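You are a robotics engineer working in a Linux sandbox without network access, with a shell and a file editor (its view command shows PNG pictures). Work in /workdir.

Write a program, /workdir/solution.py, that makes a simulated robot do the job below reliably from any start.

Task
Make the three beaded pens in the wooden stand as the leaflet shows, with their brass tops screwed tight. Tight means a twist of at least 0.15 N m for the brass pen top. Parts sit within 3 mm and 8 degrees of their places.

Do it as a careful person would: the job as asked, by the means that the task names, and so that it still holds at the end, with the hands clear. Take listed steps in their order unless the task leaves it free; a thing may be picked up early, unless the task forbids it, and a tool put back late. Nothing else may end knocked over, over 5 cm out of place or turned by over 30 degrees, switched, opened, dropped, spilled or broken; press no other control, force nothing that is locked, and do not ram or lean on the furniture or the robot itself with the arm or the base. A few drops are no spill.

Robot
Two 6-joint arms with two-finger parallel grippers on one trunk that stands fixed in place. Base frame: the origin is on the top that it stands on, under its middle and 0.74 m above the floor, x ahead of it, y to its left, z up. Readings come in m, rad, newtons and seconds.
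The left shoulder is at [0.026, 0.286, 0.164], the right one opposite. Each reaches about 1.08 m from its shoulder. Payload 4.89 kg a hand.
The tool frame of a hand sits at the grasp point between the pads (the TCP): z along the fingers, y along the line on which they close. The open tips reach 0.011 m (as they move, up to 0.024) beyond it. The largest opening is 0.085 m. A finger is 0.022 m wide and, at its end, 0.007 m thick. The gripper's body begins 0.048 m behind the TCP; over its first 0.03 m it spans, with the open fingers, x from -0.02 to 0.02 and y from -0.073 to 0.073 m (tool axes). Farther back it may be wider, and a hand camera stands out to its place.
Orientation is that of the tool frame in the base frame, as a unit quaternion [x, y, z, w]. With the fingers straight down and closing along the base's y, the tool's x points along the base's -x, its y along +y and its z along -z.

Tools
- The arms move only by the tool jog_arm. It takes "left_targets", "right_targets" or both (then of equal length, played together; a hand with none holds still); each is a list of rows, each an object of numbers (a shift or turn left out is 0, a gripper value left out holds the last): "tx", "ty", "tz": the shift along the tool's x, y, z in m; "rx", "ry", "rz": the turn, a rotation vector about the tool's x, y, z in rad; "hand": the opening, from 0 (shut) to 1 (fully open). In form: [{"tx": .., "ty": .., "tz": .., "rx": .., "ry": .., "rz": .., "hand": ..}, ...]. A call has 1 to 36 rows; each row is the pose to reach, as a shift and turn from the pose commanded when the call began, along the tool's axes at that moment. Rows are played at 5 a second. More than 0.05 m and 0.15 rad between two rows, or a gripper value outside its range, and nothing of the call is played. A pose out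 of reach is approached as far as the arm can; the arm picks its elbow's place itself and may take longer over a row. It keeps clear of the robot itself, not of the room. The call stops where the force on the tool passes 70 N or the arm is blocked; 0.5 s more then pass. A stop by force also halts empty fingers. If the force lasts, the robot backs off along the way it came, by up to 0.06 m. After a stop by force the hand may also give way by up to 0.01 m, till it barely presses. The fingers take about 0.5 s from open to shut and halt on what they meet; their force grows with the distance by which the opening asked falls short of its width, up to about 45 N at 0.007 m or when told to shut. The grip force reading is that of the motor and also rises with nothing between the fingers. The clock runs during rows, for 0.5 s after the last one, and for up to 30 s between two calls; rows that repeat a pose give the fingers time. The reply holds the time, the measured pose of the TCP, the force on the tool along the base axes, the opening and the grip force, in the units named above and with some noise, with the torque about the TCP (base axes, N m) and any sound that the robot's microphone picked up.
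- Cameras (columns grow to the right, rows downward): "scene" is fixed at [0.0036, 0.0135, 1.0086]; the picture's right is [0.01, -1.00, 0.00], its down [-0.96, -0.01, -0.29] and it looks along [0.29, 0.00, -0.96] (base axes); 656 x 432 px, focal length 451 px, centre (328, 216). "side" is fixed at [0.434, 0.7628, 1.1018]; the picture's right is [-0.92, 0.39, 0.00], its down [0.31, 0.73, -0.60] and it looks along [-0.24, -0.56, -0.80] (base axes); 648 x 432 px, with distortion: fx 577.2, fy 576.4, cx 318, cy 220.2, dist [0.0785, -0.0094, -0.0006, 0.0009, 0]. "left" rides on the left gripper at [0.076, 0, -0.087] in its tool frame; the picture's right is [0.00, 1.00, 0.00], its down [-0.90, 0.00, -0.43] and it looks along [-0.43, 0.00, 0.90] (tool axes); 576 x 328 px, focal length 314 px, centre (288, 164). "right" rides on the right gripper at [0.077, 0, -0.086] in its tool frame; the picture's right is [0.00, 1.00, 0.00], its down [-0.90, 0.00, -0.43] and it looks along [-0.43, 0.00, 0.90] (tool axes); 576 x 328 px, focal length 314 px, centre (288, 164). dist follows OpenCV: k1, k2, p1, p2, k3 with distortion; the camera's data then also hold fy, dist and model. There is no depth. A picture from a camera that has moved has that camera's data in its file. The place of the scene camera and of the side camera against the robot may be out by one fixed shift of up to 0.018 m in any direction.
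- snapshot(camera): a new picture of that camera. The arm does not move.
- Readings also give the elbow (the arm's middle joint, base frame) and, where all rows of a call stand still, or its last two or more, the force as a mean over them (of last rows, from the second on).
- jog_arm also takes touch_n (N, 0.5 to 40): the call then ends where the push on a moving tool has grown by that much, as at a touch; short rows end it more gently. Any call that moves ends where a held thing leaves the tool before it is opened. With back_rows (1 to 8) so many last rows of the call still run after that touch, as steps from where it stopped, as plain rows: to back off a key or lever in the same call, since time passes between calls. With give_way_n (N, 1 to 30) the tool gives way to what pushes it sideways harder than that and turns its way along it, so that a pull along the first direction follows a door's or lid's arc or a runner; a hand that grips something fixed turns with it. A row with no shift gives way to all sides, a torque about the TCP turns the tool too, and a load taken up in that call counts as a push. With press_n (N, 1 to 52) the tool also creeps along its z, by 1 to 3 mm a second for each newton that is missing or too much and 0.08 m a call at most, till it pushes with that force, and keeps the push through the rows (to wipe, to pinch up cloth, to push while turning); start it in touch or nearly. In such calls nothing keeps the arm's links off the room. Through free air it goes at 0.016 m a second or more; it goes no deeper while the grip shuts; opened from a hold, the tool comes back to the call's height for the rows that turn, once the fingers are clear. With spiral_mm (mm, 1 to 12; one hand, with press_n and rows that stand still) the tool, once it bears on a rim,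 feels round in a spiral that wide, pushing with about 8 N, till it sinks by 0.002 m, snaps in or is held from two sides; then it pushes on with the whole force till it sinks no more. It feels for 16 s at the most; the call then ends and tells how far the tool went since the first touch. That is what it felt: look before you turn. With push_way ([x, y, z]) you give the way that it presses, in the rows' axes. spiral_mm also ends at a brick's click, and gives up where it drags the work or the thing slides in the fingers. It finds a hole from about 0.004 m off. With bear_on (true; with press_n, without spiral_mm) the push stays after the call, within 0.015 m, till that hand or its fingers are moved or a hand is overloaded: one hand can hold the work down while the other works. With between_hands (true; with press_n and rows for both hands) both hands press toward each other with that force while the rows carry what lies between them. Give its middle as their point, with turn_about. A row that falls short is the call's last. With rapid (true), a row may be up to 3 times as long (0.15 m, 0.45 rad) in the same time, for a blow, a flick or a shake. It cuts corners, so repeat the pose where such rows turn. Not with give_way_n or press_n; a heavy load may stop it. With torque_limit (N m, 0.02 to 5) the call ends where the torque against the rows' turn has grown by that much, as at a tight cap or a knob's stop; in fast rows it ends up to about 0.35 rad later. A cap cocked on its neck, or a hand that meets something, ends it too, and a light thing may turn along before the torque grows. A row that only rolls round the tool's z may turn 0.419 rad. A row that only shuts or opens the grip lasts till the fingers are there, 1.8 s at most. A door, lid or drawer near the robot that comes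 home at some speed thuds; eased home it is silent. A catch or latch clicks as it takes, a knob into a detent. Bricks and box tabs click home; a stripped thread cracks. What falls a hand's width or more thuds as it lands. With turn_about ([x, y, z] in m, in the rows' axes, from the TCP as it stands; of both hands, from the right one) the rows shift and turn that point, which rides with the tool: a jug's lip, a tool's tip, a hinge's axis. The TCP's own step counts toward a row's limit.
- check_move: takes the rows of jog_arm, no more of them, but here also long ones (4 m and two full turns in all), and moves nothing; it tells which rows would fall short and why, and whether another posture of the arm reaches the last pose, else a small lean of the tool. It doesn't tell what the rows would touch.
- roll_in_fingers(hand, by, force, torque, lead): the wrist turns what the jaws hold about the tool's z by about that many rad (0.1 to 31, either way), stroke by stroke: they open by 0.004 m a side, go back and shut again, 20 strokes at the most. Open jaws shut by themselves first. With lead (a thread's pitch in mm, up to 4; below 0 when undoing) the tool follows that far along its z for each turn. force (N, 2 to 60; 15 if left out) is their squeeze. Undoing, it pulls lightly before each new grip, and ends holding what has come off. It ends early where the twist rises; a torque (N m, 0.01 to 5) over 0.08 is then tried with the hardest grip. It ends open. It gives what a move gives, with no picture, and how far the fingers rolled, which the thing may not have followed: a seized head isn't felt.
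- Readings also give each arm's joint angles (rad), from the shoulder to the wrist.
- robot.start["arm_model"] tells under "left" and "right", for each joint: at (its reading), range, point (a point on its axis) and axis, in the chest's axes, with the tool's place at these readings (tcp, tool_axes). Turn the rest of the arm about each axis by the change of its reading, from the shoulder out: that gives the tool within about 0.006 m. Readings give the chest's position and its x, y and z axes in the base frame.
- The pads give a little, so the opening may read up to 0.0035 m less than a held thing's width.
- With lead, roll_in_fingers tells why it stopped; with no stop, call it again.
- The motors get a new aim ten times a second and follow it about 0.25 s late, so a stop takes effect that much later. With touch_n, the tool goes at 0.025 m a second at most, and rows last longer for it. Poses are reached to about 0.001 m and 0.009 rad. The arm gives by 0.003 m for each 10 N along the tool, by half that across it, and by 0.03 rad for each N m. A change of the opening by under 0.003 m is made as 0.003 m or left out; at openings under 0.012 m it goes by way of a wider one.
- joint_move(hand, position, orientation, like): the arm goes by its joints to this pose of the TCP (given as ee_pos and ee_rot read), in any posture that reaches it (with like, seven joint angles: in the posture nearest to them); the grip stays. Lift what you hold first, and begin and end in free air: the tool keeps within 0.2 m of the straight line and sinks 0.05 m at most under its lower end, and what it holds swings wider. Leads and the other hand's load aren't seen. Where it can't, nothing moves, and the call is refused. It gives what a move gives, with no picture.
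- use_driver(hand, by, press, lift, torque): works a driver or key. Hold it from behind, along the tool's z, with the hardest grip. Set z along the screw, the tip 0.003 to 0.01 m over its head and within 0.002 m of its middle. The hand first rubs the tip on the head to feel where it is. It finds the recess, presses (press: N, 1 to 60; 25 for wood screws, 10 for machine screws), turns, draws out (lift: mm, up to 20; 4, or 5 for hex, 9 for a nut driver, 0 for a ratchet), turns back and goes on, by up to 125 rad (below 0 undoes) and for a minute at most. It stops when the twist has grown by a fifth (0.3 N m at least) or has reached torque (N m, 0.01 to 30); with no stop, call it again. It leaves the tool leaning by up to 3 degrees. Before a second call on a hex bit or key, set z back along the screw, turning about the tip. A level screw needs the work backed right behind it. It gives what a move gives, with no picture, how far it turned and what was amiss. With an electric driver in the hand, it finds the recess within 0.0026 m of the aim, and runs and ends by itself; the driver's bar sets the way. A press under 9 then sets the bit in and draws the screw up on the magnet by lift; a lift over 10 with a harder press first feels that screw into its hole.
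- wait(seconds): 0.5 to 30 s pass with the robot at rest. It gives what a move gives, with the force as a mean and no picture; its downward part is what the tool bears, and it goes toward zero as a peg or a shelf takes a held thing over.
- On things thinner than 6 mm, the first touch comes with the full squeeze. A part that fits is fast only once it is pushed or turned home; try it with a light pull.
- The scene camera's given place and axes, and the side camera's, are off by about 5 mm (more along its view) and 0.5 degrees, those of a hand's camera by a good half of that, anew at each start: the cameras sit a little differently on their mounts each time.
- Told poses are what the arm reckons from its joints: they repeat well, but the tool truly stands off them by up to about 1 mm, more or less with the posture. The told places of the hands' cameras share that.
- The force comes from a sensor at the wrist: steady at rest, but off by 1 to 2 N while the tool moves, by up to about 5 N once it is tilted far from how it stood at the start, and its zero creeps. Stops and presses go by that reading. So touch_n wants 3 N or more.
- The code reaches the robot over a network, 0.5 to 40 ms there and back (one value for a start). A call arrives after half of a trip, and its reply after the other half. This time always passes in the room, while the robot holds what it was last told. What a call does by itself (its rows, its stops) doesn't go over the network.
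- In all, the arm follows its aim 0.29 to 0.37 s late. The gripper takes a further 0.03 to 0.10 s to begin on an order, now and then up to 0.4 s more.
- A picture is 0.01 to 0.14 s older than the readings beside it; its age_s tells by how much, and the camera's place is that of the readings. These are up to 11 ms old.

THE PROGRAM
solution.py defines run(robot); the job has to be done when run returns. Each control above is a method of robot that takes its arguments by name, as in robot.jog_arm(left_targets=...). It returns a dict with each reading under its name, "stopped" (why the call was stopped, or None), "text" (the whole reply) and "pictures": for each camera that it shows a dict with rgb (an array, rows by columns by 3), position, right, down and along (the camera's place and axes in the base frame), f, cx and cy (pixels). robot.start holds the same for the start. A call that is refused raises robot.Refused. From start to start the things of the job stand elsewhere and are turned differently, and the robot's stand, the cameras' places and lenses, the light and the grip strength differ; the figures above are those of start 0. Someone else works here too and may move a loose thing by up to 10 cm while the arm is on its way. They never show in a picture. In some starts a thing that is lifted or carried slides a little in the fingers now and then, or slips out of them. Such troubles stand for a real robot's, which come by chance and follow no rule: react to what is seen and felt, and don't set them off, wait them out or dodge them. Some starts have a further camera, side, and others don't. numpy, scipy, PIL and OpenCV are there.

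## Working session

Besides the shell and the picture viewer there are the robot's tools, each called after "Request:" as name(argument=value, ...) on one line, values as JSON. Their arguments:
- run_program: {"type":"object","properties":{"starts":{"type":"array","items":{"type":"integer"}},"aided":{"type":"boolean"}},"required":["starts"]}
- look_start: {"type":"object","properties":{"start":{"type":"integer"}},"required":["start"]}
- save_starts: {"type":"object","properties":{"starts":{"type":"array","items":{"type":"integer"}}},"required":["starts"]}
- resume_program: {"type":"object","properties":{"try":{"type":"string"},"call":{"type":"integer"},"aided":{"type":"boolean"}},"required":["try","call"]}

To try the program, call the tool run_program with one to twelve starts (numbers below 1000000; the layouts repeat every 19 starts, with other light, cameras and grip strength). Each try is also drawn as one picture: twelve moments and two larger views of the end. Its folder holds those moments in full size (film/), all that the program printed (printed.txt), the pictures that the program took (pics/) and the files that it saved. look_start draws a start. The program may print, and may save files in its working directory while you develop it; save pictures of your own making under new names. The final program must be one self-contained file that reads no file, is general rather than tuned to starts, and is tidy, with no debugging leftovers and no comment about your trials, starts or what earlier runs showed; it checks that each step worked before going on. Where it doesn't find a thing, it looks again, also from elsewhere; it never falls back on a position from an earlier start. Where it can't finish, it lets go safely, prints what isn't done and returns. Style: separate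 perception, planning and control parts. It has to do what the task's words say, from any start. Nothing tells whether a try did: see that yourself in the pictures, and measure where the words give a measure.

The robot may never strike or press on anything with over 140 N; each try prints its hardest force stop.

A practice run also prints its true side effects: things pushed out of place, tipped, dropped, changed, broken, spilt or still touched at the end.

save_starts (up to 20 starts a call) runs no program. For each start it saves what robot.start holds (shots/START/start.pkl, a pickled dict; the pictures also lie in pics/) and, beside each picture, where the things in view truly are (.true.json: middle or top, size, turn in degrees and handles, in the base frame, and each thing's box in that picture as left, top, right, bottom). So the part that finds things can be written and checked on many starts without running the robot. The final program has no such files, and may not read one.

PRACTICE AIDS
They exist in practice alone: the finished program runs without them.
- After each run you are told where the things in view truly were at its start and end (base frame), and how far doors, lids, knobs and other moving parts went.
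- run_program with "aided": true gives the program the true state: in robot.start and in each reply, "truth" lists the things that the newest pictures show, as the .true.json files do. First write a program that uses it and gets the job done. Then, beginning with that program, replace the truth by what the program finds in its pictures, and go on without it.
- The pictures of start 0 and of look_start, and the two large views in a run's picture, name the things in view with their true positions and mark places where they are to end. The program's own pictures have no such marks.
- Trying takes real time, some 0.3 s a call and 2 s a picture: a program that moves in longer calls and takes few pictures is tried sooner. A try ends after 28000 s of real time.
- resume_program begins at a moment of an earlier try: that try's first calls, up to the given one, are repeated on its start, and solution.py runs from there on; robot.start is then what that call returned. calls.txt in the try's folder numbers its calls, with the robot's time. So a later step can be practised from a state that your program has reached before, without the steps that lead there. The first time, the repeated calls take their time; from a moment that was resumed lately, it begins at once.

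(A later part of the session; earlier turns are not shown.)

```bash
cd /workdir; cat src/t_job.py
```

```text
# =============================================================================
# Control: the steps of the job
# =============================================================================

SHUT = 0.0


class Picker:
    """Takes up pens, beads and tops, and sets down those that it cannot hold fit to be placed."""
    BOARD_DRAG, PRESS_FORCE, FIRM_PULL = 0.7, 45.0, 6.0

    def __init__(self, crew):
        self.crew, self.rig, self.scene = crew, crew.rig, crew.scene

    def hold_board(self, hand, press):
        """Press on a board with shut fingers at the tool pose press; whether there was a way to it."""
        self.crew.park(other(hand))
        above = self.crew.try_going(hand, [press.moved(PRESS_RUN_UP * UP)], onward=-(PRESS_RUN_UP + 0.005) * UP)
        if above is None:
            return False
        self.rig.grip(hand, SHUT)
        stretches = [(PRESS_RUN_UP - 0.004, 0.005), (PRESS_RUN_UP + 0.008, 0.001)]
        if abs(self.rig.feel_along(hand, above, -UP, stretches) - PRESS_RUN_UP) > 0.004:
            raise Trouble("the board was not felt where it should be")
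        self.rig.bear_down(hand, self.PRESS_FORCE)
        return True

    def approach(self, thing, stuck):
        """Bring a hand over a thing, ready to take it; returns the hand and its grasp.

        If the thing is stuck on its board, the other hand holds that down.
        """
        ways = reaches(self.rig.arms, self.scene, thing, self.rig.poses(), stuck)
        for _ in range(24):
            if not ways:
                break
            hand, place, grasp = way = ways[0]
            if not stuck:
                self.crew.park(other(hand), place)
            above = grasp.pose.moved(grasp.back)
            if ((not stuck or self.hold_board(other(hand), place))
                    and self.crew.try_going(hand, [above], LOOK_OPENING, [thing], -1.04 * grasp.back)):
                return hand, grasp
            self.crew.back_off(other(hand))
            ways = [reach for reach in ways if not reach.resembles(way)]
        raise NoWay(f"no hand can take the {thing.kind.name}")

    def surround(self, hand, grasp, thing, shift):
        """From above a thing, bring the open fingers round it; it has shifted since the grasp was planned."""
        thing.pose = thing.pose.moved(shift)
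        start, far = grasp.pose.moved(shift + 0.85 * grasp.back), 0.85 * length(grasp.back)
        self.rig.play(hand, [start, start], grasp.opening)
        if self.rig.feel_along(hand, start, -unit(grasp.back), [(far - 0.018, 0.005), (far, 0.003)]) < far - 0.002:
            raise Trouble(f"the fingers met something on their way to the {thing.kind.name}")

    def close_on(self, hand, thing):
        self.rig.grip(hand, SHUT)
        if not self.rig.feels(hand, thing.kind):
            raise Trouble(f"the fingers missed the {thing.kind.name}")

    def take(self, thing):
        """Pick up a thing that has been inspected; returns the hand that holds it, or None if it is stuck."""
        hand, grasp = self.approach(thing, stuck=False)
        shift = shift_of(self.crew.look(hand), thing)
        if shift is None:
            raise Trouble(f"the {thing.kind.name} is no longer where it was")
        self.surround(hand, grasp, thing, shift)
        low, pegged = self.rig.pose(hand), self.scene.on_peg(thing.pose.p)
        idle = self.rig.resting_force(hand) if pegged else None
        self.close_on(hand, thing)
        self.rig.held[hand] = as_gripped(self.crew.look(hand), thing)
        if pegged:
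            self.rig.slide(hand, low.moved(0.009 * UP), 0.003)
            if (idle - self.rig.resting_force(hand))[2] > self.BOARD_DRAG:
                self.rig.slide(hand, low.moved(0.002 * UP), 0.003)
                self.rig.let_go(hand, grasp.opening)
        self.rig.slide(hand, low.moved(grasp.back), 0.012)
        if not self.rig.held[hand]:
            return None
        self.scene.forget(lambda loose: loose is thing)
        return hand

    def tug(self, hand, low, idle):
        """Pull a gripped part up from the tool pose low, and on while the fingers hold it firmly; whether it came.

        idle is the force on the hand with nothing in it.
        """
        self.rig.play(hand, [low.moved(0.0095 * UP)] * 3)
        for _ in range(6):
            pose = self.rig.pose(hand)
            if (idle - self.rig.force(hand))[2] < self.FIRM_PULL or pose.p[2] > low.p[2] + 0.012:
                break
            self.rig.play(hand, [pose.moved(0.003 * UP)] * 2)
        for _ in range(3):
            if length(self.rig.resting_force(hand) - idle) > 1.5 or self.rig.opening(hand) < 0.004:
                return False
            self.rig.play(hand, [self.rig.pose(hand).moved(0.003 * UP)] * 2)
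        return self.rig.opening(hand) > 0.004

    def pull_off(self, hand, grasp, thing):
        """Work the part between the fingers off its pin, gripping it anew when they slide; whether it came."""
        low, idle = self.rig.pose(hand), self.rig.resting_force(hand)
        for _ in range(14):
            self.close_on(hand, thing)
            if self.tug(hand, low, idle):
                return True
            self.rig.grip(hand, grasp.opening, rows=4)
            self.rig.bear_down(other(hand), self.PRESS_FORCE)
            rise = self.rig.pose(hand).p[2] - low.p[2]
            if self.rig.feel_along(hand, low.moved(rise * UP), -UP, [(rise, 0.003)]) < rise - 0.003:
                break
        return False

    def free(self, thing):
        """Get a stuck part off its peg, and set it down on the table."""
        hand, grasp = self.approach(thing, stuck=True)
        self.surround(hand, grasp, thing, np.zeros(3))
        low = self.rig.pose(hand)
        if self.pull_off(hand, grasp, thing):
            self.rig.held[hand] = Load(thing.kind, Pose(low.to_local(thing.pose.p) * [1, 0, 1], low.R.T))
        self.rig.slide(hand, low.moved(grasp.back), 0.005)
        self.crew.back_off(other(hand))
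        if not self.rig.held[hand]:
            raise Trouble(f"the {thing.kind.name} does not come off its peg")
        self.scene.forget(lambda loose: loose is thing)
        self.set_down(hand)

    def set_down(self, hand):
        """Put what a hand holds on the open table, so that it is easy to take again."""
        held = self.rig.held[hand]
        opening = held.kind.shape.width + 0.012

        def plan(room):
            spots = free_spots(self.scene, self.rig.pose(hand).p * [1, 0.7, 0])[:120:4]
            choices = (set_down_poses(room, held, spot, foresight) for foresight in (True, False) for spot in spots)
            return next(filter(None, choices), None)

        goals = [pose.moved(0.03 * UP) for pose in self.crew.make_room(hand, plan, opening)]
        above = self.crew.go(hand, goals, onward=-0.032 * UP)
        self.rig.feel_along(hand, above, -UP, [(0.024, 0.005), (0.032, 0.001)], 4.0)
        pose = self.rig.pose(hand).carry(held.pose)
        self.rig.let_go(hand, opening)
        self.rig.slide(hand, above.moved(0.015 * UP), 0.01)
        self.scene.loose.insert(0, Thing(held.kind, pose))

    def fetch(self, kind):
        """Get a part into a hand, fit to be placed; returns that hand."""
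        stuck = False
        for _ in range(6):
            thing = self.crew.find(kind)
            if stuck or self.scene.seems_stuck(thing):
                with contextlib.suppress(NoWay):
                    stuck = False
                    self.free(thing)
                    continue
            hand = self.take(thing)
            if hand is None:
                stuck = True
            elif thing.upright or kind.shape is BARREL and points_away(thing.pose, self.rig.pose(hand).R):
                return hand
            else:
                self.set_down(hand)
        raise Trouble(f"the {kind.name} could not be taken up fit to be placed")


class Fitter:
    """Puts pens into the stand, and beads and tops onto their rods."""

    def __init__(self, crew, picker):
        self.crew, self.rig, self.scene, self.picker = crew, crew.rig, crew.scene, picker

    def aim(self, hand, index, mouth, seat):
        """Bring a held part over a socket or rod, looking at both from two sides.

        mouth and seat are the heights of the part's middle where it begins to go in and where it
        ends. Returns the two views and the yaw at which the hand can go down.
        """
        held = self.rig.held[hand]
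        hover = mouth + (0.045 if held.kind.shape is BARREL else 0.022)

        def plan(room):
            return placing_yaws(room, held, self.scene.above(index, seat), hover - seat, self.rig.pose(hand))

        yaws = self.crew.make_room(hand, plan, held.kind.shape.width + 0.008, [index])
        goals = [aligned(held, self.scene.above(index, hover), UP, yaw) for yaw in yaws]
        views = [self.crew.look_at(hand, self.scene.above(index, mouth - held.kind.shape.half), goals[:1])]
        goal = self.crew.go(hand, goals, onward=(seat - hover - 0.003) * UP)
        views.append(self.crew.look(hand))
        fit = study_held(views[-1].without(self.scene.brasswork()), held)
        if fit.support < 0.3:
            raise Trouble(f"the {held.kind.name} does not sit in the fingers as it should")
        held.pose = fit.pose
        for view in views:
            view.hide(held.body(view.hand))
        self.scene.confirm_stand(views)
        return views, yaws[[pose is goal for pose in goals].index(True)]

    def lower(self, hand, mouth, axis, yaw, depth, enough):
        """Lower a held part along axis from where its middle is at mouth, by depth at most; returns by how much.

        Where it meets something before it has gone in by enough, it is lifted and tried a little aside.
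        """
        held, run_up = self.rig.held[hand], 0.004
        stretches = [(run_up + min(0.004, depth), 0.0012), (run_up + depth - 0.004, 0.005),
                     (run_up + depth + 0.0015, 0.0012)]
        for aside in ((0, 0), (1, 0), (-1, 0), (0, 1), (0, -1), (2, 0), (-2, 0)):
            self.rig.slide(hand, aligned(held, mouth + 0.011 * axis, axis, yaw))
            R = self.rig.pose(hand).R
            start = Pose(mouth + run_up * axis + R @ (np.array([*aside, 0]) * 0.0012 - held.pose.p), R)
            self.rig.slide(hand, start)
            went = self.rig.feel_along(hand, start, -axis, stretches, 4.0) - run_up
            if went > enough:
                return went
            self.rig.slide(hand, start)
        raise Trouble(f"the {held.kind.name} would not go in")

    def withdraw(self, hand, index, axis, rise):
        """Let go of a part that has been fitted, and lift the hand off it."""
        self.scene.stacks[index].append(self.rig.held[hand].kind)
        self.rig.let_go(hand, self.rig.opening(hand) + 0.009)
        self.rig.slide(hand, self.rig.pose(hand).moved(rise * axis), 0.015)

    def fit_pen(self, hand, index):
        mouth = SOCKETS[index, 2] - PEN_POINT
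        _, yaw = self.aim(hand, index, mouth, SEATED_PEN_HEIGHT)
        depth = mouth - SEATED_PEN_HEIGHT
        self.lower(hand, self.scene.above(index, mouth), UP, yaw, depth, depth - 0.012)
        self.withdraw(hand, index, UP, 0.085)

    def fit_on_rod(self, hand, index):
        shape, stack = self.rig.held[hand].kind.shape, self.scene.stacks[index]
        depth = TOP_RESTS_BY if shape is TOP else PEN_END - stack_height(stack[1:])
        views, yaw = self.aim(hand, index, ROD_END_HEIGHT + shape.half, ROD_END_HEIGHT + shape.half - depth)
        rod = study_rod(views, self.scene.socket(index), stack)
        if rod is None:
            raise Trouble(f"the {stack[0].name} is not in the stand as it should be")
        axis = rod.R[:, 2]
        went = self.lower(hand, rod.to_base((PEN_END + shape.half) * UP), axis, yaw, depth, min(depth / 2, 0.008))
        self.withdraw(hand, index, axis, went + 0.04)

    def add(self, index):
        """Put the next part of a pen in its place, and see that it is there."""
        stack = self.scene.stacks[index]
        kind, count = RECIPE[index][len(stack)], len(stack)
        hand = next((hand for hand in HANDS if self.rig.held[hand]), None)
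        if hand and self.rig.held[hand].kind != kind:
            self.picker.set_down(hand)
            hand = None
        hand = hand or self.picker.fetch(kind)
        (self.fit_pen if kind.shape is BARREL else self.fit_on_rod)(hand, index)
        if not last_in_place([self.crew.look(hand)], self.scene.socket(index), stack):
            self.crew.recount(index)
        if len(stack) <= count:
            raise Trouble(f"the {kind.name} did not stay in its place")
        self.scene.forget(lambda thing: thing.kind not in self.scene.wanted())


class Tightener:
    """Screws the tops home with one hand while the other keeps the pen from spinning."""
    SNUG_TWIST, SURE_TWIST, FULL_TWIST = 0.08, 0.18, 0.21

    def __init__(self, crew):
        self.crew, self.rig, self.scene = crew, crew.rig, crew.scene

    def hold_barrel(self, index):
        """Grip a pen below its beads; returns the teamwork chosen."""
        kind = RECIPE[index][0]
        for teamwork in teamworks(self.rig.arms, self.scene, index)[:8]:
            hand, hold = teamwork.holder, teamwork.hold
            back = -HOLD_RUN_UP * hold.R[:, 2]
            self.crew.park(other(hand))
            if self.crew.try_going(hand, [hold.moved(back)], HOLD_OPENING, onward=-back):
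                break
        else:
            raise Trouble(f"the hands cannot both reach the {kind.name}")
        aside = barrel_aside(self.crew.look(hand), kind, self.scene.above(index, HOLD_HEIGHT))
        if aside is None:
            raise Trouble(f"the {kind.name} is no longer where it was")
        start, far = hold.moved(0.8 * back + aside), 0.8 * HOLD_RUN_UP
        self.rig.slide(hand, start)
        if self.rig.feel_along(hand, start, hold.R[:, 2], [(far, 0.004)], 8.0) < far - 0.003:
            raise Trouble(f"the fingers met something on their way to the {kind.name}")
        self.rig.grip(hand, SHUT)
        if not self.rig.feels(hand, kind):
            raise Trouble(f"the fingers missed the {kind.name}")
        return teamwork

    def locate_top(self, index, hand):
        """The pose of the top on a pen, with z along the pen."""
        for views in self.crew.stack_views(index, hand):
            if top := study_top(views[-3:], self.scene.socket(index), RECIPE[index]):
                return top
        raise Trouble(f"the top of the {RECIPE[index][0].name} was not seen")

    def straddle(self, hand, top, yaws):
        """Bring the open fingers down on both sides of a top, at the first of the yaws that can be reached."""
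        axis = top.R[:, 2]
        goals = [screw_pose(top.p + 0.04 * axis, axis, yaw) for yaw in yaws]
        start = self.crew.go(hand, goals, SCREW_OPENING, onward=-0.045 * axis).moved(-0.01 * axis)
        self.rig.slide(hand, start)
        if self.rig.feel_along(hand, start, -axis, [(0.03, 0.004)]) < 0.028:
            raise Trouble("the fingers met something on their way to a brass top")
        return start.moved(-0.03 * axis)

    def grip_top(self, hand):
        self.rig.grip(hand, SHUT)
        if not self.rig.feels(hand, BRASS_TOP):
            raise Trouble("the fingers missed a brass top")

    def spin(self, hand, angle):
        """Turn a gripped top quickly, following its thread down; whether it turned lightly all the way."""
        sink = 0.0002 + THREAD_PITCH * angle / (2 * np.pi)
        rows = [{"tz": sink, "rz": float(mark)} for mark in np.linspace(0, angle, int(angle / 0.36) + 2)]
        return not self.rig.jog(hand, rows, torque_limit=self.SNUG_TWIST)

    def wring(self, hand, angle, idle):
        """Turn a gripped top in small steps till it is tight; returns the twist that it bore at rest.

        idle is the wrist's torque with the fingers open.
        """
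        twists = [0.0]
        for _ in range(int(angle / 0.06)):
            self.rig.jog(hand, [{"rz": 0.06}] * 3)
            twists.append(float((idle - self.rig.torque(hand)) @ self.rig.pose(hand).R[:, 2]))
            if twists[-1] > self.FULL_TWIST and twists[-2] > self.SURE_TWIST:
                break
        return max(map(np.mean, zip(twists, twists[1:])))

    def screw(self, hand, start, span):
        """Turn the top between the fingers, in strokes of span from the tool pose start, till it is tight."""
        turned, snug, twists = 0.0, False, []
        while turned < 2.5 * np.pi * (TOP_SEATS_BY - TOP_RESTS_BY) / THREAD_PITCH:
            idle, roll = self.rig.torque(hand), self.rig.roll(hand)
            self.grip_top(hand)
            twist = self.wring(hand, min(span, 0.8), idle) if snug else 0.0
            snug = twist > self.SNUG_TWIST if snug else not self.spin(hand, span)
            angle = abs(self.rig.roll(hand) - roll)
            self.rig.grip(hand, SCREW_OPENING)
            twists.append(twist)
            if twist > self.SURE_TWIST or sum(twist > TIGHT_TWIST for twist in twists) >= 3:
                return
            turned += angle
            start = start.moved(THREAD_PITCH * angle / (2 * np.pi) * start.R[:, 2] * (not twist))
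            self.rig.jog(hand, [{"rz": float(mark)} for mark in np.linspace(0, -angle, int(angle / 0.4) + 2)[1:]])
            self.rig.play(hand, [start] * 3)
        raise Trouble("a brass top does not get tight")

    def tighten(self, index):
        holder, _, (high, low) = self.hold_barrel(index)
        turner = other(holder)
        top = self.locate_top(index, turner)
        start = self.straddle(turner, top, np.arange(high, low + 0.9, -0.26))
        span = (bearing(-start.R[:, 0]) - low) % (2 * np.pi)
        self.screw(turner, start, min(span, high - low))
        self.crew.back_off(turner)
        self.crew.go(turner, parks(self.rig.arms[turner].side))
        self.crew.back_off(holder)

    def straighten(self, index):
        """See that a finished pen stands straight in its socket, with its top screwed down."""
        for _ in range(4):
            hand = self.crew.looker_for(self.scene.above(index, ROD_END_HEIGHT))
            top = self.locate_top(index, hand)
            lean = top.p - self.scene.above(index, top.p[2])
            if length(lean) < 0.002:
                return
            held = Thing(BRASS_TOP, screw_pose(top.p, UP, 0.0).inverse().carry(upright_at(top.p)))
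            room = self.crew.room(hand, SCREW_OPENING, [index])
            start = self.straddle(hand, top, placing_yaws(room, held, top.p, 0.04, self.rig.pose(hand)))
            self.grip_top(hand)
            self.rig.slide(hand, Pose(start.p - lean, leaning(UP, top.R[:, 2]) @ start.R), 0.002)
            self.crew.back_off(hand)
        raise Trouble(f"the {RECIPE[index][0].name} does not stay upright")


class Job:
    """The steps of the leaflet in their order, each tried again after a fresh look where it fails."""
    TRIES = 6

    def __init__(self, robot):
        self.crew = Crew(robot)
        self.picker = Picker(self.crew)
        self.fitter, self.tightener = Fitter(self.crew, self.picker), Tightener(self.crew)
        self.tight, self.straight = set(), set()

    def steps_left(self):
        """What is still to do, as (words, socket, action, the set that records it)."""
        pens = list(enumerate(parts[0].name for parts in RECIPE))
        return ([(f"place the {RECIPE[index][layer].name} of socket {index + 1}", index, self.fitter.add, set())
                 for layer in range(len(RECIPE[0])) for index, _ in pens
                 if len(self.crew.scene.stacks[index]) <= layer]
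                + [(f"tighten the top of the {name}", index, self.tightener.tighten, self.tight)
                   for index, name in pens if index not in self.tight]
                + [(f"check that the {name} stands straight", index, self.tightener.straighten, self.straight)
                   for index, name in pens if index not in self.straight])

    def regroup(self, index, failures):
        """Back off, and look at the table and at the pen in work anew."""
        rig, scene = self.crew.rig, self.crew.scene
        for hand in sorted(HANDS, key=lambda hand: -rig.pose(hand).p[2]):
            self.crew.back_off(hand)
        for hand in HANDS:
            if rig.held[hand] and rig.held[hand].kind.shape is not BARREL and failures % 2 == 0:
                self.picker.set_down(hand)
        wanted = scene.wanted()
        self.crew.survey(wide=failures > 1)
        if scene.stacks[index] or failures > 1:
            self.crew.recount(index)
        if len(scene.wanted()) > len(wanted):
            self.crew.survey(wide=failures > 1)

    def work(self):
        failures, setback = collections.Counter(), False
        self.crew.rise()
        while steps := self.steps_left():
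            words, index, action, done = steps[0]
            try:
                if not self.crew.scene.boards:
                    self.crew.survey(wide=failures[words] > 1)
                elif setback:
                    self.regroup(index, failures[words])
                else:
                    action(index)
                    done.add(index)
                setback = False
            except Trouble:
                failures[words] += 1
                setback = True
                if failures[words] >= self.TRIES:
                    raise

    def finish(self):
        """Put down what is still held, and take the hands away."""
        for hand in sorted(HANDS, key=lambda hand: -self.crew.rig.pose(hand).p[2]):
            self.crew.back_off(hand)
        for hand in HANDS:
            if self.crew.rig.held[hand]:
                self.picker.set_down(hand)
        for hand in HANDS:
            self.crew.park(hand)


def run(robot):
    job = Job(robot)
    for part in (job.work, job.finish):
        try:
            part()
        except Trouble as trouble:
            print(f"Gave up: {trouble}.")
    if steps := job.steps_left():
        print("Not done:", "; ".join(words for words, *_ in steps) + ".")
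```

```bash
cd /workdir; cat src/q_path.py src/r_rig.py src/s_crew.py
```

```text
# =============================================================================
# Planning: clear paths
# =============================================================================

@dataclass
class Obstacles:
    """Boxes (pose, half sizes) and rods (end, end, radius) on the table top."""
    boxes: list = field(default_factory=list)
    rods: list = field(default_factory=list)
    FAR = 0.06

    def gaps(self, balls):
        """For each ball, its distance to the nearest obstacle, or FAR if that is less."""
        *centres, radii = balls.reshape(-1, 4).T
        centres, gap = np.array(centres), np.full(len(radii), self.FAR)
        for pose, half in self.boxes:
            beyond = np.abs(pose.R.T @ (centres - pose.p[:, None])) - half[:, None]
            outside = np.linalg.norm(np.maximum(beyond, 0), axis=0)
            gap = np.minimum(gap, outside + np.minimum(beyond.max(0), 0) - radii)
        low = np.flatnonzero(centres[2] - radii < self.FAR + max((max(a[2], b[2]) + r for a, b, r in self.rods), default=0))
        centres, radii = centres[:, low], radii[low]
        for a, b, radius in self.rods:
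            rel, span = centres - np.reshape(a, (3, 1)), np.subtract(b, a)
            rel -= np.outer(span, np.clip(span @ rel / max(span @ span, 1e-12), 0, 1))
            gap[low] = np.minimum(gap[low], np.sqrt(np.einsum("ij,ij->j", rel, rel)) - radius - radii)
        return gap.reshape(balls.shape[:-1])

    def around(self, place, reach):
        """Without the rods that stand farther than reach from a place."""
        return Obstacles(self.boxes, [(a, b, r) for a, b, r in self.rods
                                      if length((a + b)[:2] / 2 - place[:2]) - length((a - b)[:2]) / 2 < reach])


TRUNK = Obstacles(
    boxes=[(upright_at([-0.02, 0.0, 0.095]), np.array([0.10, 0.028, 0.02]))],
    rods=[((0.0, 0.0, 0.0), (0.0, 0.0, 0.04), 0.052), ((0.0, 0.0, 0.1), (-0.22, 0.0, 1.0), 0.026)])


def ball_gaps(a, b):
    """Per posture, the least gap between two sets of balls."""
    a, b = a.astype(np.float32), b.astype(np.float32)
    gaps = -2 * a[..., :3] @ b[..., :3].transpose(0, 2, 1)
    gaps += (a[..., :3] ** 2).sum(-1)[:, :, None] + (b[..., :3] ** 2).sum(-1)[:, None, :] + 1e-6
    return ((np.sqrt(gaps) - b[:, None, :, 3]).min(2) - a[..., 3]).min(1)


def line(a, b, step=0.015, twist=0.1):
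    """Poses on the straight way from a to b, both included."""
    vector = turn_between(a.R, b.R)
    count = int(max(length(b.p - a.p) / step, length(vector) / twist)) + 2
    return [Pose(a.p + s * (b.p - a.p), a.R @ turn(s * vector)) for s in np.linspace(0, 1, count)]


class Room:
    """The free room of one arm, given the obstacles and where the other arm stands."""
    TRAVEL_HEIGHTS = (0.0, 0.09, 0.15, 0.21, 0.27, 0.33, 0.40, 0.48)
    TRAVEL_MARGIN = 0.014
    ROBOT_MARGIN = 0.008
    STOPS = np.array(list(itertools.product((0.22, 0.30, 0.38, 0.46), np.linspace(-0.4, 0.4, 9), (0.12, 0.20, 0.30))))

    def __init__(self, arms, hand, state, partner, obstacles):
        self.arm, self.obstacles = arms[hand], obstacles
        self.hand = np.vstack([hand_balls(state.opening), state.load])
        self.mate = arms[other(hand)].balls(partner)

    def gaps(self, poses):
        """Per pose: the gap to the things on the table, and the gap within the robot.

        The second is also small near the ends of the joints, and negative beyond them.
        """
        q = self.arm.joints(poses)
        inner, outer = self.arm.link_balls(np.nan_to_num(q))
        hand = carried(self.hand, poses)
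        whole = np.concatenate([hand, outer, inner[:, Arm.FOOT_BALLS:]], 1)
        things = np.minimum(self.obstacles.gaps(whole).min(1), (outer[..., 2] - outer[..., 3]).min(1))
        return things, np.min([
            ball_gaps(np.concatenate([hand, outer[:, -6:]], 1), inner),
            ball_gaps(hand[:, self.hand[:, 2] > -0.2], outer[:, 3:13]),
            ball_gaps(whole, self.mate), TRUNK.gaps(whole).min(1), 0.4 * (self.arm.slack(q) - 0.02)], axis=0)

    def sights(self, poses, place):
        """Per pose, by how much the camera's line of sight to a place clears the robot and other things."""
        cameras = carried(np.array([[*CAMERA_PLACE, 0.0]]), poses)
        rays = cameras + np.linspace(0.1, 0.9, 17)[:, None] * ([*place, 0.0] - cameras)
        inner, _ = self.arm.link_balls(self.arm.joints(poses))
        fingers = carried(self.hand[self.hand[:, 2] > -0.06], poses)
        beside = np.linalg.norm(rays[..., :2] - place[:2], axis=-1) > 0.025
        return np.min([ball_gaps(rays, inner), ball_gaps(rays, self.mate), 2 * ball_gaps(rays, fingers),
                       np.where(beside, self.obstacles.gaps(rays), np.inf).min(1)], axis=0)

    def clearance(self, poses):
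        """The least gap to the things along a path; -1 where the arm cannot follow it."""
        things, robot = self.gaps(poses)
        jump = np.abs(np.diff(self.arm.joints(poses), axis=0)).max(initial=0)
        return float(things.min()) if robot.min() > self.ROBOT_MARGIN and jump < 1 else -1.0

    def _swing(self, a, b):
        """The way from a to b with every joint turning evenly."""
        qa, qb = self.arm.joints([a, b])
        if self.arm.slack(np.array([qa, qb])).min() < 0:
            return None
        count = int(np.abs((qb - qa) * [3, 3, 3, 1, 1, 1]).max() / 0.1) + 2
        return self.arm.poses(np.linspace(qa, qb, count))

    def routes(self, start, goal):
        """Ways from start to goal as lists of legs (up, across, down), the lowest first.

        Going up and down, the arm need only keep the room that it has at the start and the goal.
        """
        things, robot = self.gaps([start, goal])
        if things[1] < 0 or robot[1] < self.ROBOT_MARGIN:
            return
        rising, sinking = np.minimum(things - 0.001, self.TRAVEL_MARGIN)
        own = np.clip(robot.min() - 0.004, -0.02, 2 * self.ROBOT_MARGIN)

        def keeps(leg, margin):
            return leg is not None and (np.min(self.gaps(leg), axis=1) >= [margin, own]).all()

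        for za, zb in dict.fromkeys((max(start.p[2], z), max(goal.p[2], z)) for z in self.TRAVEL_HEIGHTS):
            a, b = start.at_height(za), goal.at_height(zb)
            rise = [line(start, a)] if za > start.p[2] else []
            sink = [line(b, goal)] if zb > goal.p[2] else []
            if not (all(keeps(leg, rising) for leg in rise) and all(keeps(leg, sinking) for leg in sink)):
                return
            if keeps(across := self._swing(a, b), self.TRAVEL_MARGIN):
                yield rise + [across] + sink

    def detours(self, start, goal):
        """Ways from start to goal by one stop in the open, the shortest first."""
        stops = [Pose(p, R) for p in self.STOPS for R in (start.R, goal.R)]
        roomy = np.min(self.gaps(stops), axis=0) > 0.025
        stops = sorted(itertools.compress(stops, roomy),
                       key=lambda stop: length(stop.p - start.p) ** 2 + length(stop.p - goal.p) ** 2)
        for stop in stops[:80] if self.clearance([goal]) > 0 else ():
            out = next(self.routes(start, stop), None)
            if out and (on := next(self.routes(stop, goal), None)):
                yield out + on


def timed(leg, step, twist):
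    """The poses of a leg at the rows' beat: at most step and twist a row, eased at both ends."""
    cost = np.cumsum([0] + [max(length(b.p - a.p) / step, length(turn_between(a.R, b.R)) / twist, 1e-6)
                            for a, b in zip(leg, leg[1:])])
    rows = np.arange(int(cost[-1]) + 3)
    speed = np.minimum(1, np.minimum(rows + 1, rows[::-1] + 0.4) / 2.2)
    marks = np.cumsum(speed) / speed.sum() * cost[-1]
    poses = []
    for at in np.interp(marks, cost, np.arange(len(leg))):
        k = min(int(at), len(leg) - 2)
        a, b, s = leg[k], leg[k + 1], at - k
        poses.append(Pose(a.p + s * (b.p - a.p), a.R @ turn(s * turn_between(a.R, b.R))))
    return poses


# =============================================================================
# Control: the robot's calls
# =============================================================================

def as_rows(start, poses):
    """Poses as rows of jog_arm: shifts and turns from start, along its axes."""
    rows, last = [], np.zeros(3)
    for pose in poses:
        vector = turn_between(start.R, pose.R)
        if length(vector - last) > np.pi:
            vector = vector * (1 - 2 * np.pi / length(vector))
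        last = vector
        values = map(float, [*start.to_local(pose.p), *vector])
        rows.append(dict(zip(("tx", "ty", "tz", "rx", "ry", "rz"), values)))
    return rows


class Rig:
    """The robot, with its latest readings and what each hand holds (posed in the tool frame)."""
    MAX_ROWS = 36
    LEAST_TURN = 0.012  # The wrist does not follow smaller turns, and asking for them only shifts the tool.

    def __init__(self, robot):
        self.robot, self.reading = robot, robot.start
        self.arms = {hand: Arm(hand, robot.start) for hand in HANDS}
        self.held = dict.fromkeys(HANDS)

    def pose(self, hand):
        return Pose(np.array(self.reading[hand + "_ee_pos"], float),
                    Rotation.from_quat(self.reading[hand + "_ee_rot"]).as_matrix())

    def poses(self):
        return {hand: self.pose(hand) for hand in HANDS}

    def opening(self, hand):
        return self.reading[hand + "_opening"]

    def roll(self, hand):
        return self.reading[hand + "_joint angles"][-1]

    def torque(self, hand):
        return np.array(self.reading[hand + "_torque"])

    def force(self, hand):
        return np.array(self.reading[hand + "_contact_force"])

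    def resting_force(self, hand):
        """The force on a hand, as a mean taken at rest."""
        self.reading = self.robot.wait(seconds=1.0)
        return self.force(hand)

    def state(self, hand):
        return HandState(self.pose(hand), self.opening(hand), load_balls(self.held[hand]))

    def feels(self, hand, kind):
        """Whether the fingers have halted as they would on a part of this kind."""
        return kind.shape.width - 0.004 < self.opening(hand) < 2 * kind.shape.radius + 0.003

    def jog(self, hand, rows, **options):
        """Play rows; returns why the call stopped early, or None."""
        try:
            self.reading = self.robot.jog_arm(**{hand + "_targets": rows}, **options)
        except self.robot.Refused as refusal:
            raise Trouble(f"the {hand} arm refused a move: {refusal}") from refusal
        for holder, held in self.held.items():
            if held and self.opening(holder) < 0.004:
                self.held[holder] = None
                raise Trouble(f"the {held.kind.name} slipped out of the {holder} hand")
        return self.reading["stopped"]

    def play(self, hand, poses, opening=None, **options):
        """Move through poses, one a row; returns why the move stopped early, or None."""
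        calls = -(-len(poses) // self.MAX_ROWS)
        for part in np.array_split(np.arange(len(poses)), calls):
            start, goals = self.pose(hand), [poses[i] for i in part]
            if all(length(turn_between(start.R, goal.R)) < self.LEAST_TURN for goal in goals):
                goals = [Pose(goal.p, start.R) for goal in goals]
            rows = as_rows(start, goals)
            if opening is not None:
                rows[0]["hand"] = min(opening / MAX_OPENING, 1.0)
            stopped = self.jog(hand, rows, **options)
            if stopped:
                return stopped
        return None

    def follow(self, hand, legs, step=0.04, twist=0.13, **options):
        poses = [pose for leg in legs for pose in timed(leg, step, twist)]
        return self.play(hand, poses + poses[-1:], **options)

    def slide(self, hand, goal, step=0.02, **options):
        """Go straight to goal through free air."""
        if stopped := self.follow(hand, [line(self.pose(hand), goal)], step, **options):
            raise Trouble(f"the {hand} hand was stopped: {stopped}")

    def feel_along(self, hand, start, way, stretches, force=5.0, opening=None):
        """Move from about start along a way, through stretches (to how far, step a row), till a touch.

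        Returns how far from start the hand has got.
        """
        marks = [0.0]
        for end, step in stretches:
            if end > marks[-1]:
                marks += list(np.linspace(marks[-1], end, int((end - marks[-1]) / step) + 2)[1:])
        self.play(hand, [start.moved(mark * way) for mark in marks + marks[-1:]], opening, touch_n=force)
        return float((self.pose(hand).p - start.p) @ way)

    def bear_down(self, hand, force):
        """Press down on what a hand touches, till that hand is next moved."""
        way = [float(share) for share in -UP @ self.pose(hand).R]
        self.jog(hand, [{"tz": 0.0}] * 6, press_n=force, push_way=way, bear_on=True)

    def grip(self, hand, opening, rows=1):
        self.jog(hand, [{"hand": min(opening / MAX_OPENING, 1.0)}] * rows)

    def let_go(self, hand, opening):
        self.held[hand] = None
        self.grip(hand, opening)

    def agrees(self, hand, poses):
        """Whether the robot itself finds that the arm can pass through these poses."""
        picks = np.unique(np.linspace(0, len(poses) - 1, self.MAX_ROWS).astype(int))
        rows = as_rows(self.pose(hand), [poses[i] for i in picks])
        try:
            return "fall short" not in self.robot.check_move(**{hand + "_targets": rows})["text"]
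        except self.robot.Refused:
            return False

    def shoot(self, hand):
        """A picture from a hand's camera, with where the hand and the rest of the robot were."""
        own, _ = self.arms[hand].link_balls(self.arms[hand].joints([self.pose(hand)]))
        balls = np.concatenate([own, self.arms[other(hand)].balls(self.state(other(hand)))], 1)[0]
        return Shot(self.robot.snapshot(camera=hand)["pictures"][hand], self.pose(hand), self.opening(hand), balls)


# =============================================================================
# Control: moving among the things, and looking at them
# =============================================================================

class Crew:
    """Both arms with their cameras, and the scene that these keep up to date."""
    SAFE_HEIGHT, CLOSE_RANGE = 0.36, 0.25

    def __init__(self, robot):
        self.rig, self.scene = Rig(robot), Scene()
        self.lenses, self.rounds = {}, itertools.count()

    def room(self, hand, opening=None, skip=()):
        state = self.rig.state(hand)
        return Room(self.rig.arms, hand, state._replace(opening=opening or state.opening),
                    self.rig.state(other(hand)), obstacles_of(self.scene, skip))

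    def try_going(self, hand, goals, opening=None, skip=(), onward=np.zeros(3)):
        """Go by a clear way to the first of the goals that has one, and from which the arm can also
        shift by onward. Returns that goal, or None."""
        narrower = opening if opening and opening < self.rig.opening(hand) - 0.003 else None
        room, start = self.room(hand, narrower, skip), self.rig.pose(hand)
        ways = ((goal, legs) for search, count in ((room.routes, 16), (room.detours, 2))
                for goal in goals[:count] for legs in itertools.islice(search(start, goal), 2))
        for goal, legs in ways:
            if not self.rig.agrees(hand, [pose for leg in legs for pose in leg] + line(goal, goal.moved(onward))):
                continue
            if stopped := self.rig.follow(hand, legs, opening=narrower):
                raise Trouble(f"the {hand} arm was stopped on its way: {stopped}")
            if opening and opening > self.rig.opening(hand) + 0.003:
                self.rig.grip(hand, opening)
            return goal
        return None

    def go(self, hand, goals, *how, **more):
        goal = self.try_going(hand, goals, *how, **more)
        if goal is None:
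            raise NoWay(f"the {hand} arm has no clear way")
        return goal

    def park(self, hand, place=None):
        """Send a hand to a park. The other hand first leaves if it could be shut in or bars the way."""
        side, mate = self.rig.arms[hand].side, other(hand)
        place = place or parks(side)[0]
        opening = None if self.rig.held[hand] else LOOK_OPENING
        if length(self.rig.pose(hand).p - place.p) < 0.01:
            return
        if side * self.rig.pose(mate).p[1] > 0.12:
            self.try_going(mate, parks(-side))
        if not self.try_going(hand, [place], opening):
            self.go(mate, parks(-side))
            self.go(hand, [place], opening)

    def make_room(self, hand, plan, opening, skip=()):
        """Park the other hand where plan(room) finds options for this one, and return these."""
        mate = self.rig.pose(other(hand))
        choices = rooms(self.rig.arms, hand, HandState(ORIGIN, opening), obstacles_of(self.scene, skip))
        for place, room in sorted(choices[:3], key=lambda choice: length(choice[0].p - mate.p) > 0.01) + choices[3:]:
            if options := plan(room):
                self.park(other(hand), place)
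                return options
        raise Trouble(f"the {hand} arm has no room to work")

    def look(self, hand):
        return View(self.rig.shoot(hand), self.lenses[hand], self.CLOSE_RANGE)

    def look_at(self, hand, place, taken=(), skip=()):
        """A close view of a place, from another side than that of the tool poses taken."""
        opening = None if self.rig.held[hand] else LOOK_OPENING
        room = self.room(hand, opening, skip)
        self.go(hand, look_poses(room, place, self.rig.pose(hand), taken), opening, skip)
        return self.look(hand)

    def rise(self):
        """Lift both hands straight up, above all that stands on the table."""
        for hand in HANDS:
            pose = self.rig.pose(hand)
            if pose.p[2] < self.SAFE_HEIGHT - 0.005:
                self.rig.slide(hand, pose.at_height(self.SAFE_HEIGHT), 0.03)

    def back_off(self, hand):
        """Draw a hand back from whatever it is at; it keeps hold of a loose part."""
        pose, held = self.rig.pose(hand), self.rig.held[hand]
        if pose.p[2] > 0.22 or self.room(hand).gaps([pose])[0] > 0.02:
            return
        if not held and 0.004 < self.rig.opening(hand) < SCREW_OPENING - 0.003:
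            self.rig.grip(hand, SCREW_OPENING)
        way = -pose.R[:, 2] if angle_between(pose.R[:, 2], -UP) > 0.8 and pose.p[2] > 0.05 else UP
        self.rig.follow(hand, [line(pose, pose.moved(0.06 * way))], 0.012)

    def survey(self, wide=False):
        """Look over the work place with both hands, each time from elsewhere; with wide, over the whole table."""
        round_, views = next(self.rounds), []
        for hand in sorted(HANDS, key=lambda hand: -abs(self.rig.pose(hand).p[1])):
            self.park(other(hand))
            held, shots = self.rig.held[hand], []
            opening = None if held else MAX_OPENING
            for station in survey_poses(self.rig.arms[hand].side, round_, wide):
                if (self.room(hand, opening).clearance([station]) > Room.TRAVEL_MARGIN
                        and self.try_going(hand, [station], opening)):
                    shots.append(self.rig.shoot(hand))
            if hand not in self.lenses:
                self.lenses[hand] = calibrate(shots)
            for shot in shots:
                views.append(View(shot, self.lenses[hand]).without([held.body(shot.hand)] if held else []))
        self.scene.take_in(views)

    def looker_for(self, place, planned=()):
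        """Choose a hand that sees a place from many sides, and park the other one out of its way.

        planned lists pairs of a hand and the other one's park that are to be preferred.
        """
        arms, obstacles, counts = self.rig.arms, obstacles_of(self.scene), []
        hands = sorted(HANDS, key=lambda hand: (0.3 * length(self.rig.pose(hand).p - place) - arms[hand].side * place[1]
                                                + bool(self.rig.held[hand])))
        pairs = [*planned, *((hand, park) for hand in hands for park in parks(-arms[hand].side))]
        for hand, park in pairs:
            room = Room(arms, hand, HandState(ORIGIN, LOOK_OPENING), HandState(park, LOOK_OPENING), obstacles)
            counts.append(len(look_poses(room, place, self.rig.pose(hand))))
            if counts[-1] >= 60:
                break
        hand, park = pairs[np.argmax(counts)]
        self.park(other(hand), park)
        return hand

    def inspect(self, thing):
        """Look at a loose thing from several sides and renew its pose; False if it is not there."""
        ways = reaches(self.rig.arms, self.scene, thing, self.rig.poses())
        hand, views = self.looker_for(thing.pose.p, [way[:2] for way in ways[:1]]), []
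        while len(views) < 4:
            views.append(self.look_at(hand, thing.pose.p, [view.hand for view in views]))
            self.scene.mask(views[-1])
            if len(views) == 1:
                self.scene.respot(views[0], thing)
                continue
            fit = study_loose(views, thing)
            if fit.support < 0.3:
                return False
            if fit.support > 0.55 and (thing.kind.shape is not ROUND or mouth_seen(views, ROUND, fit.pose)):
                thing.pose = fit.pose
                self.scene.refine_around(views, thing)
                self.scene.settle(thing)
                return True
        return False

    def find(self, kind):
        """A loose part of a kind, seen from close by."""
        for thing in [thing for thing in self.scene.loose if thing.kind == kind][:4]:
            with contextlib.suppress(NoWay):
                if self.inspect(thing):
                    return thing
            self.scene.forget(lambda other_thing: other_thing is thing)
        raise Trouble(f"the {kind.name} was not found")

    def stack_views(self, index, hand=None):
        """Ever longer lists of close views of what stands in a socket, from two sides to four."""
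        place, views = self.scene.above(index, ROD_END_HEIGHT), []
        hand = hand or self.looker_for(place)
        while len(views) < 4:
            views.append(self.look_at(hand, place, [view.hand for view in views]))
            if len(views) > 1:
                self.scene.confirm_stand(views)
                yield views

    def recount(self, index):
        """See how far the pen in a socket has really got."""
        stack, parts = self.scene.stacks[index], RECIPE[index]
        stack[:] = stack or parts[:1]
        for views in self.stack_views(index):
            counts = range(min(len(stack) + 1, len(parts)), 0, -1)
            count = next((n for n in counts if last_in_place(views, self.scene.socket(index), parts[:n])), 0)
            if count >= len(stack):
                break
        stack[:] = parts[:count]
```

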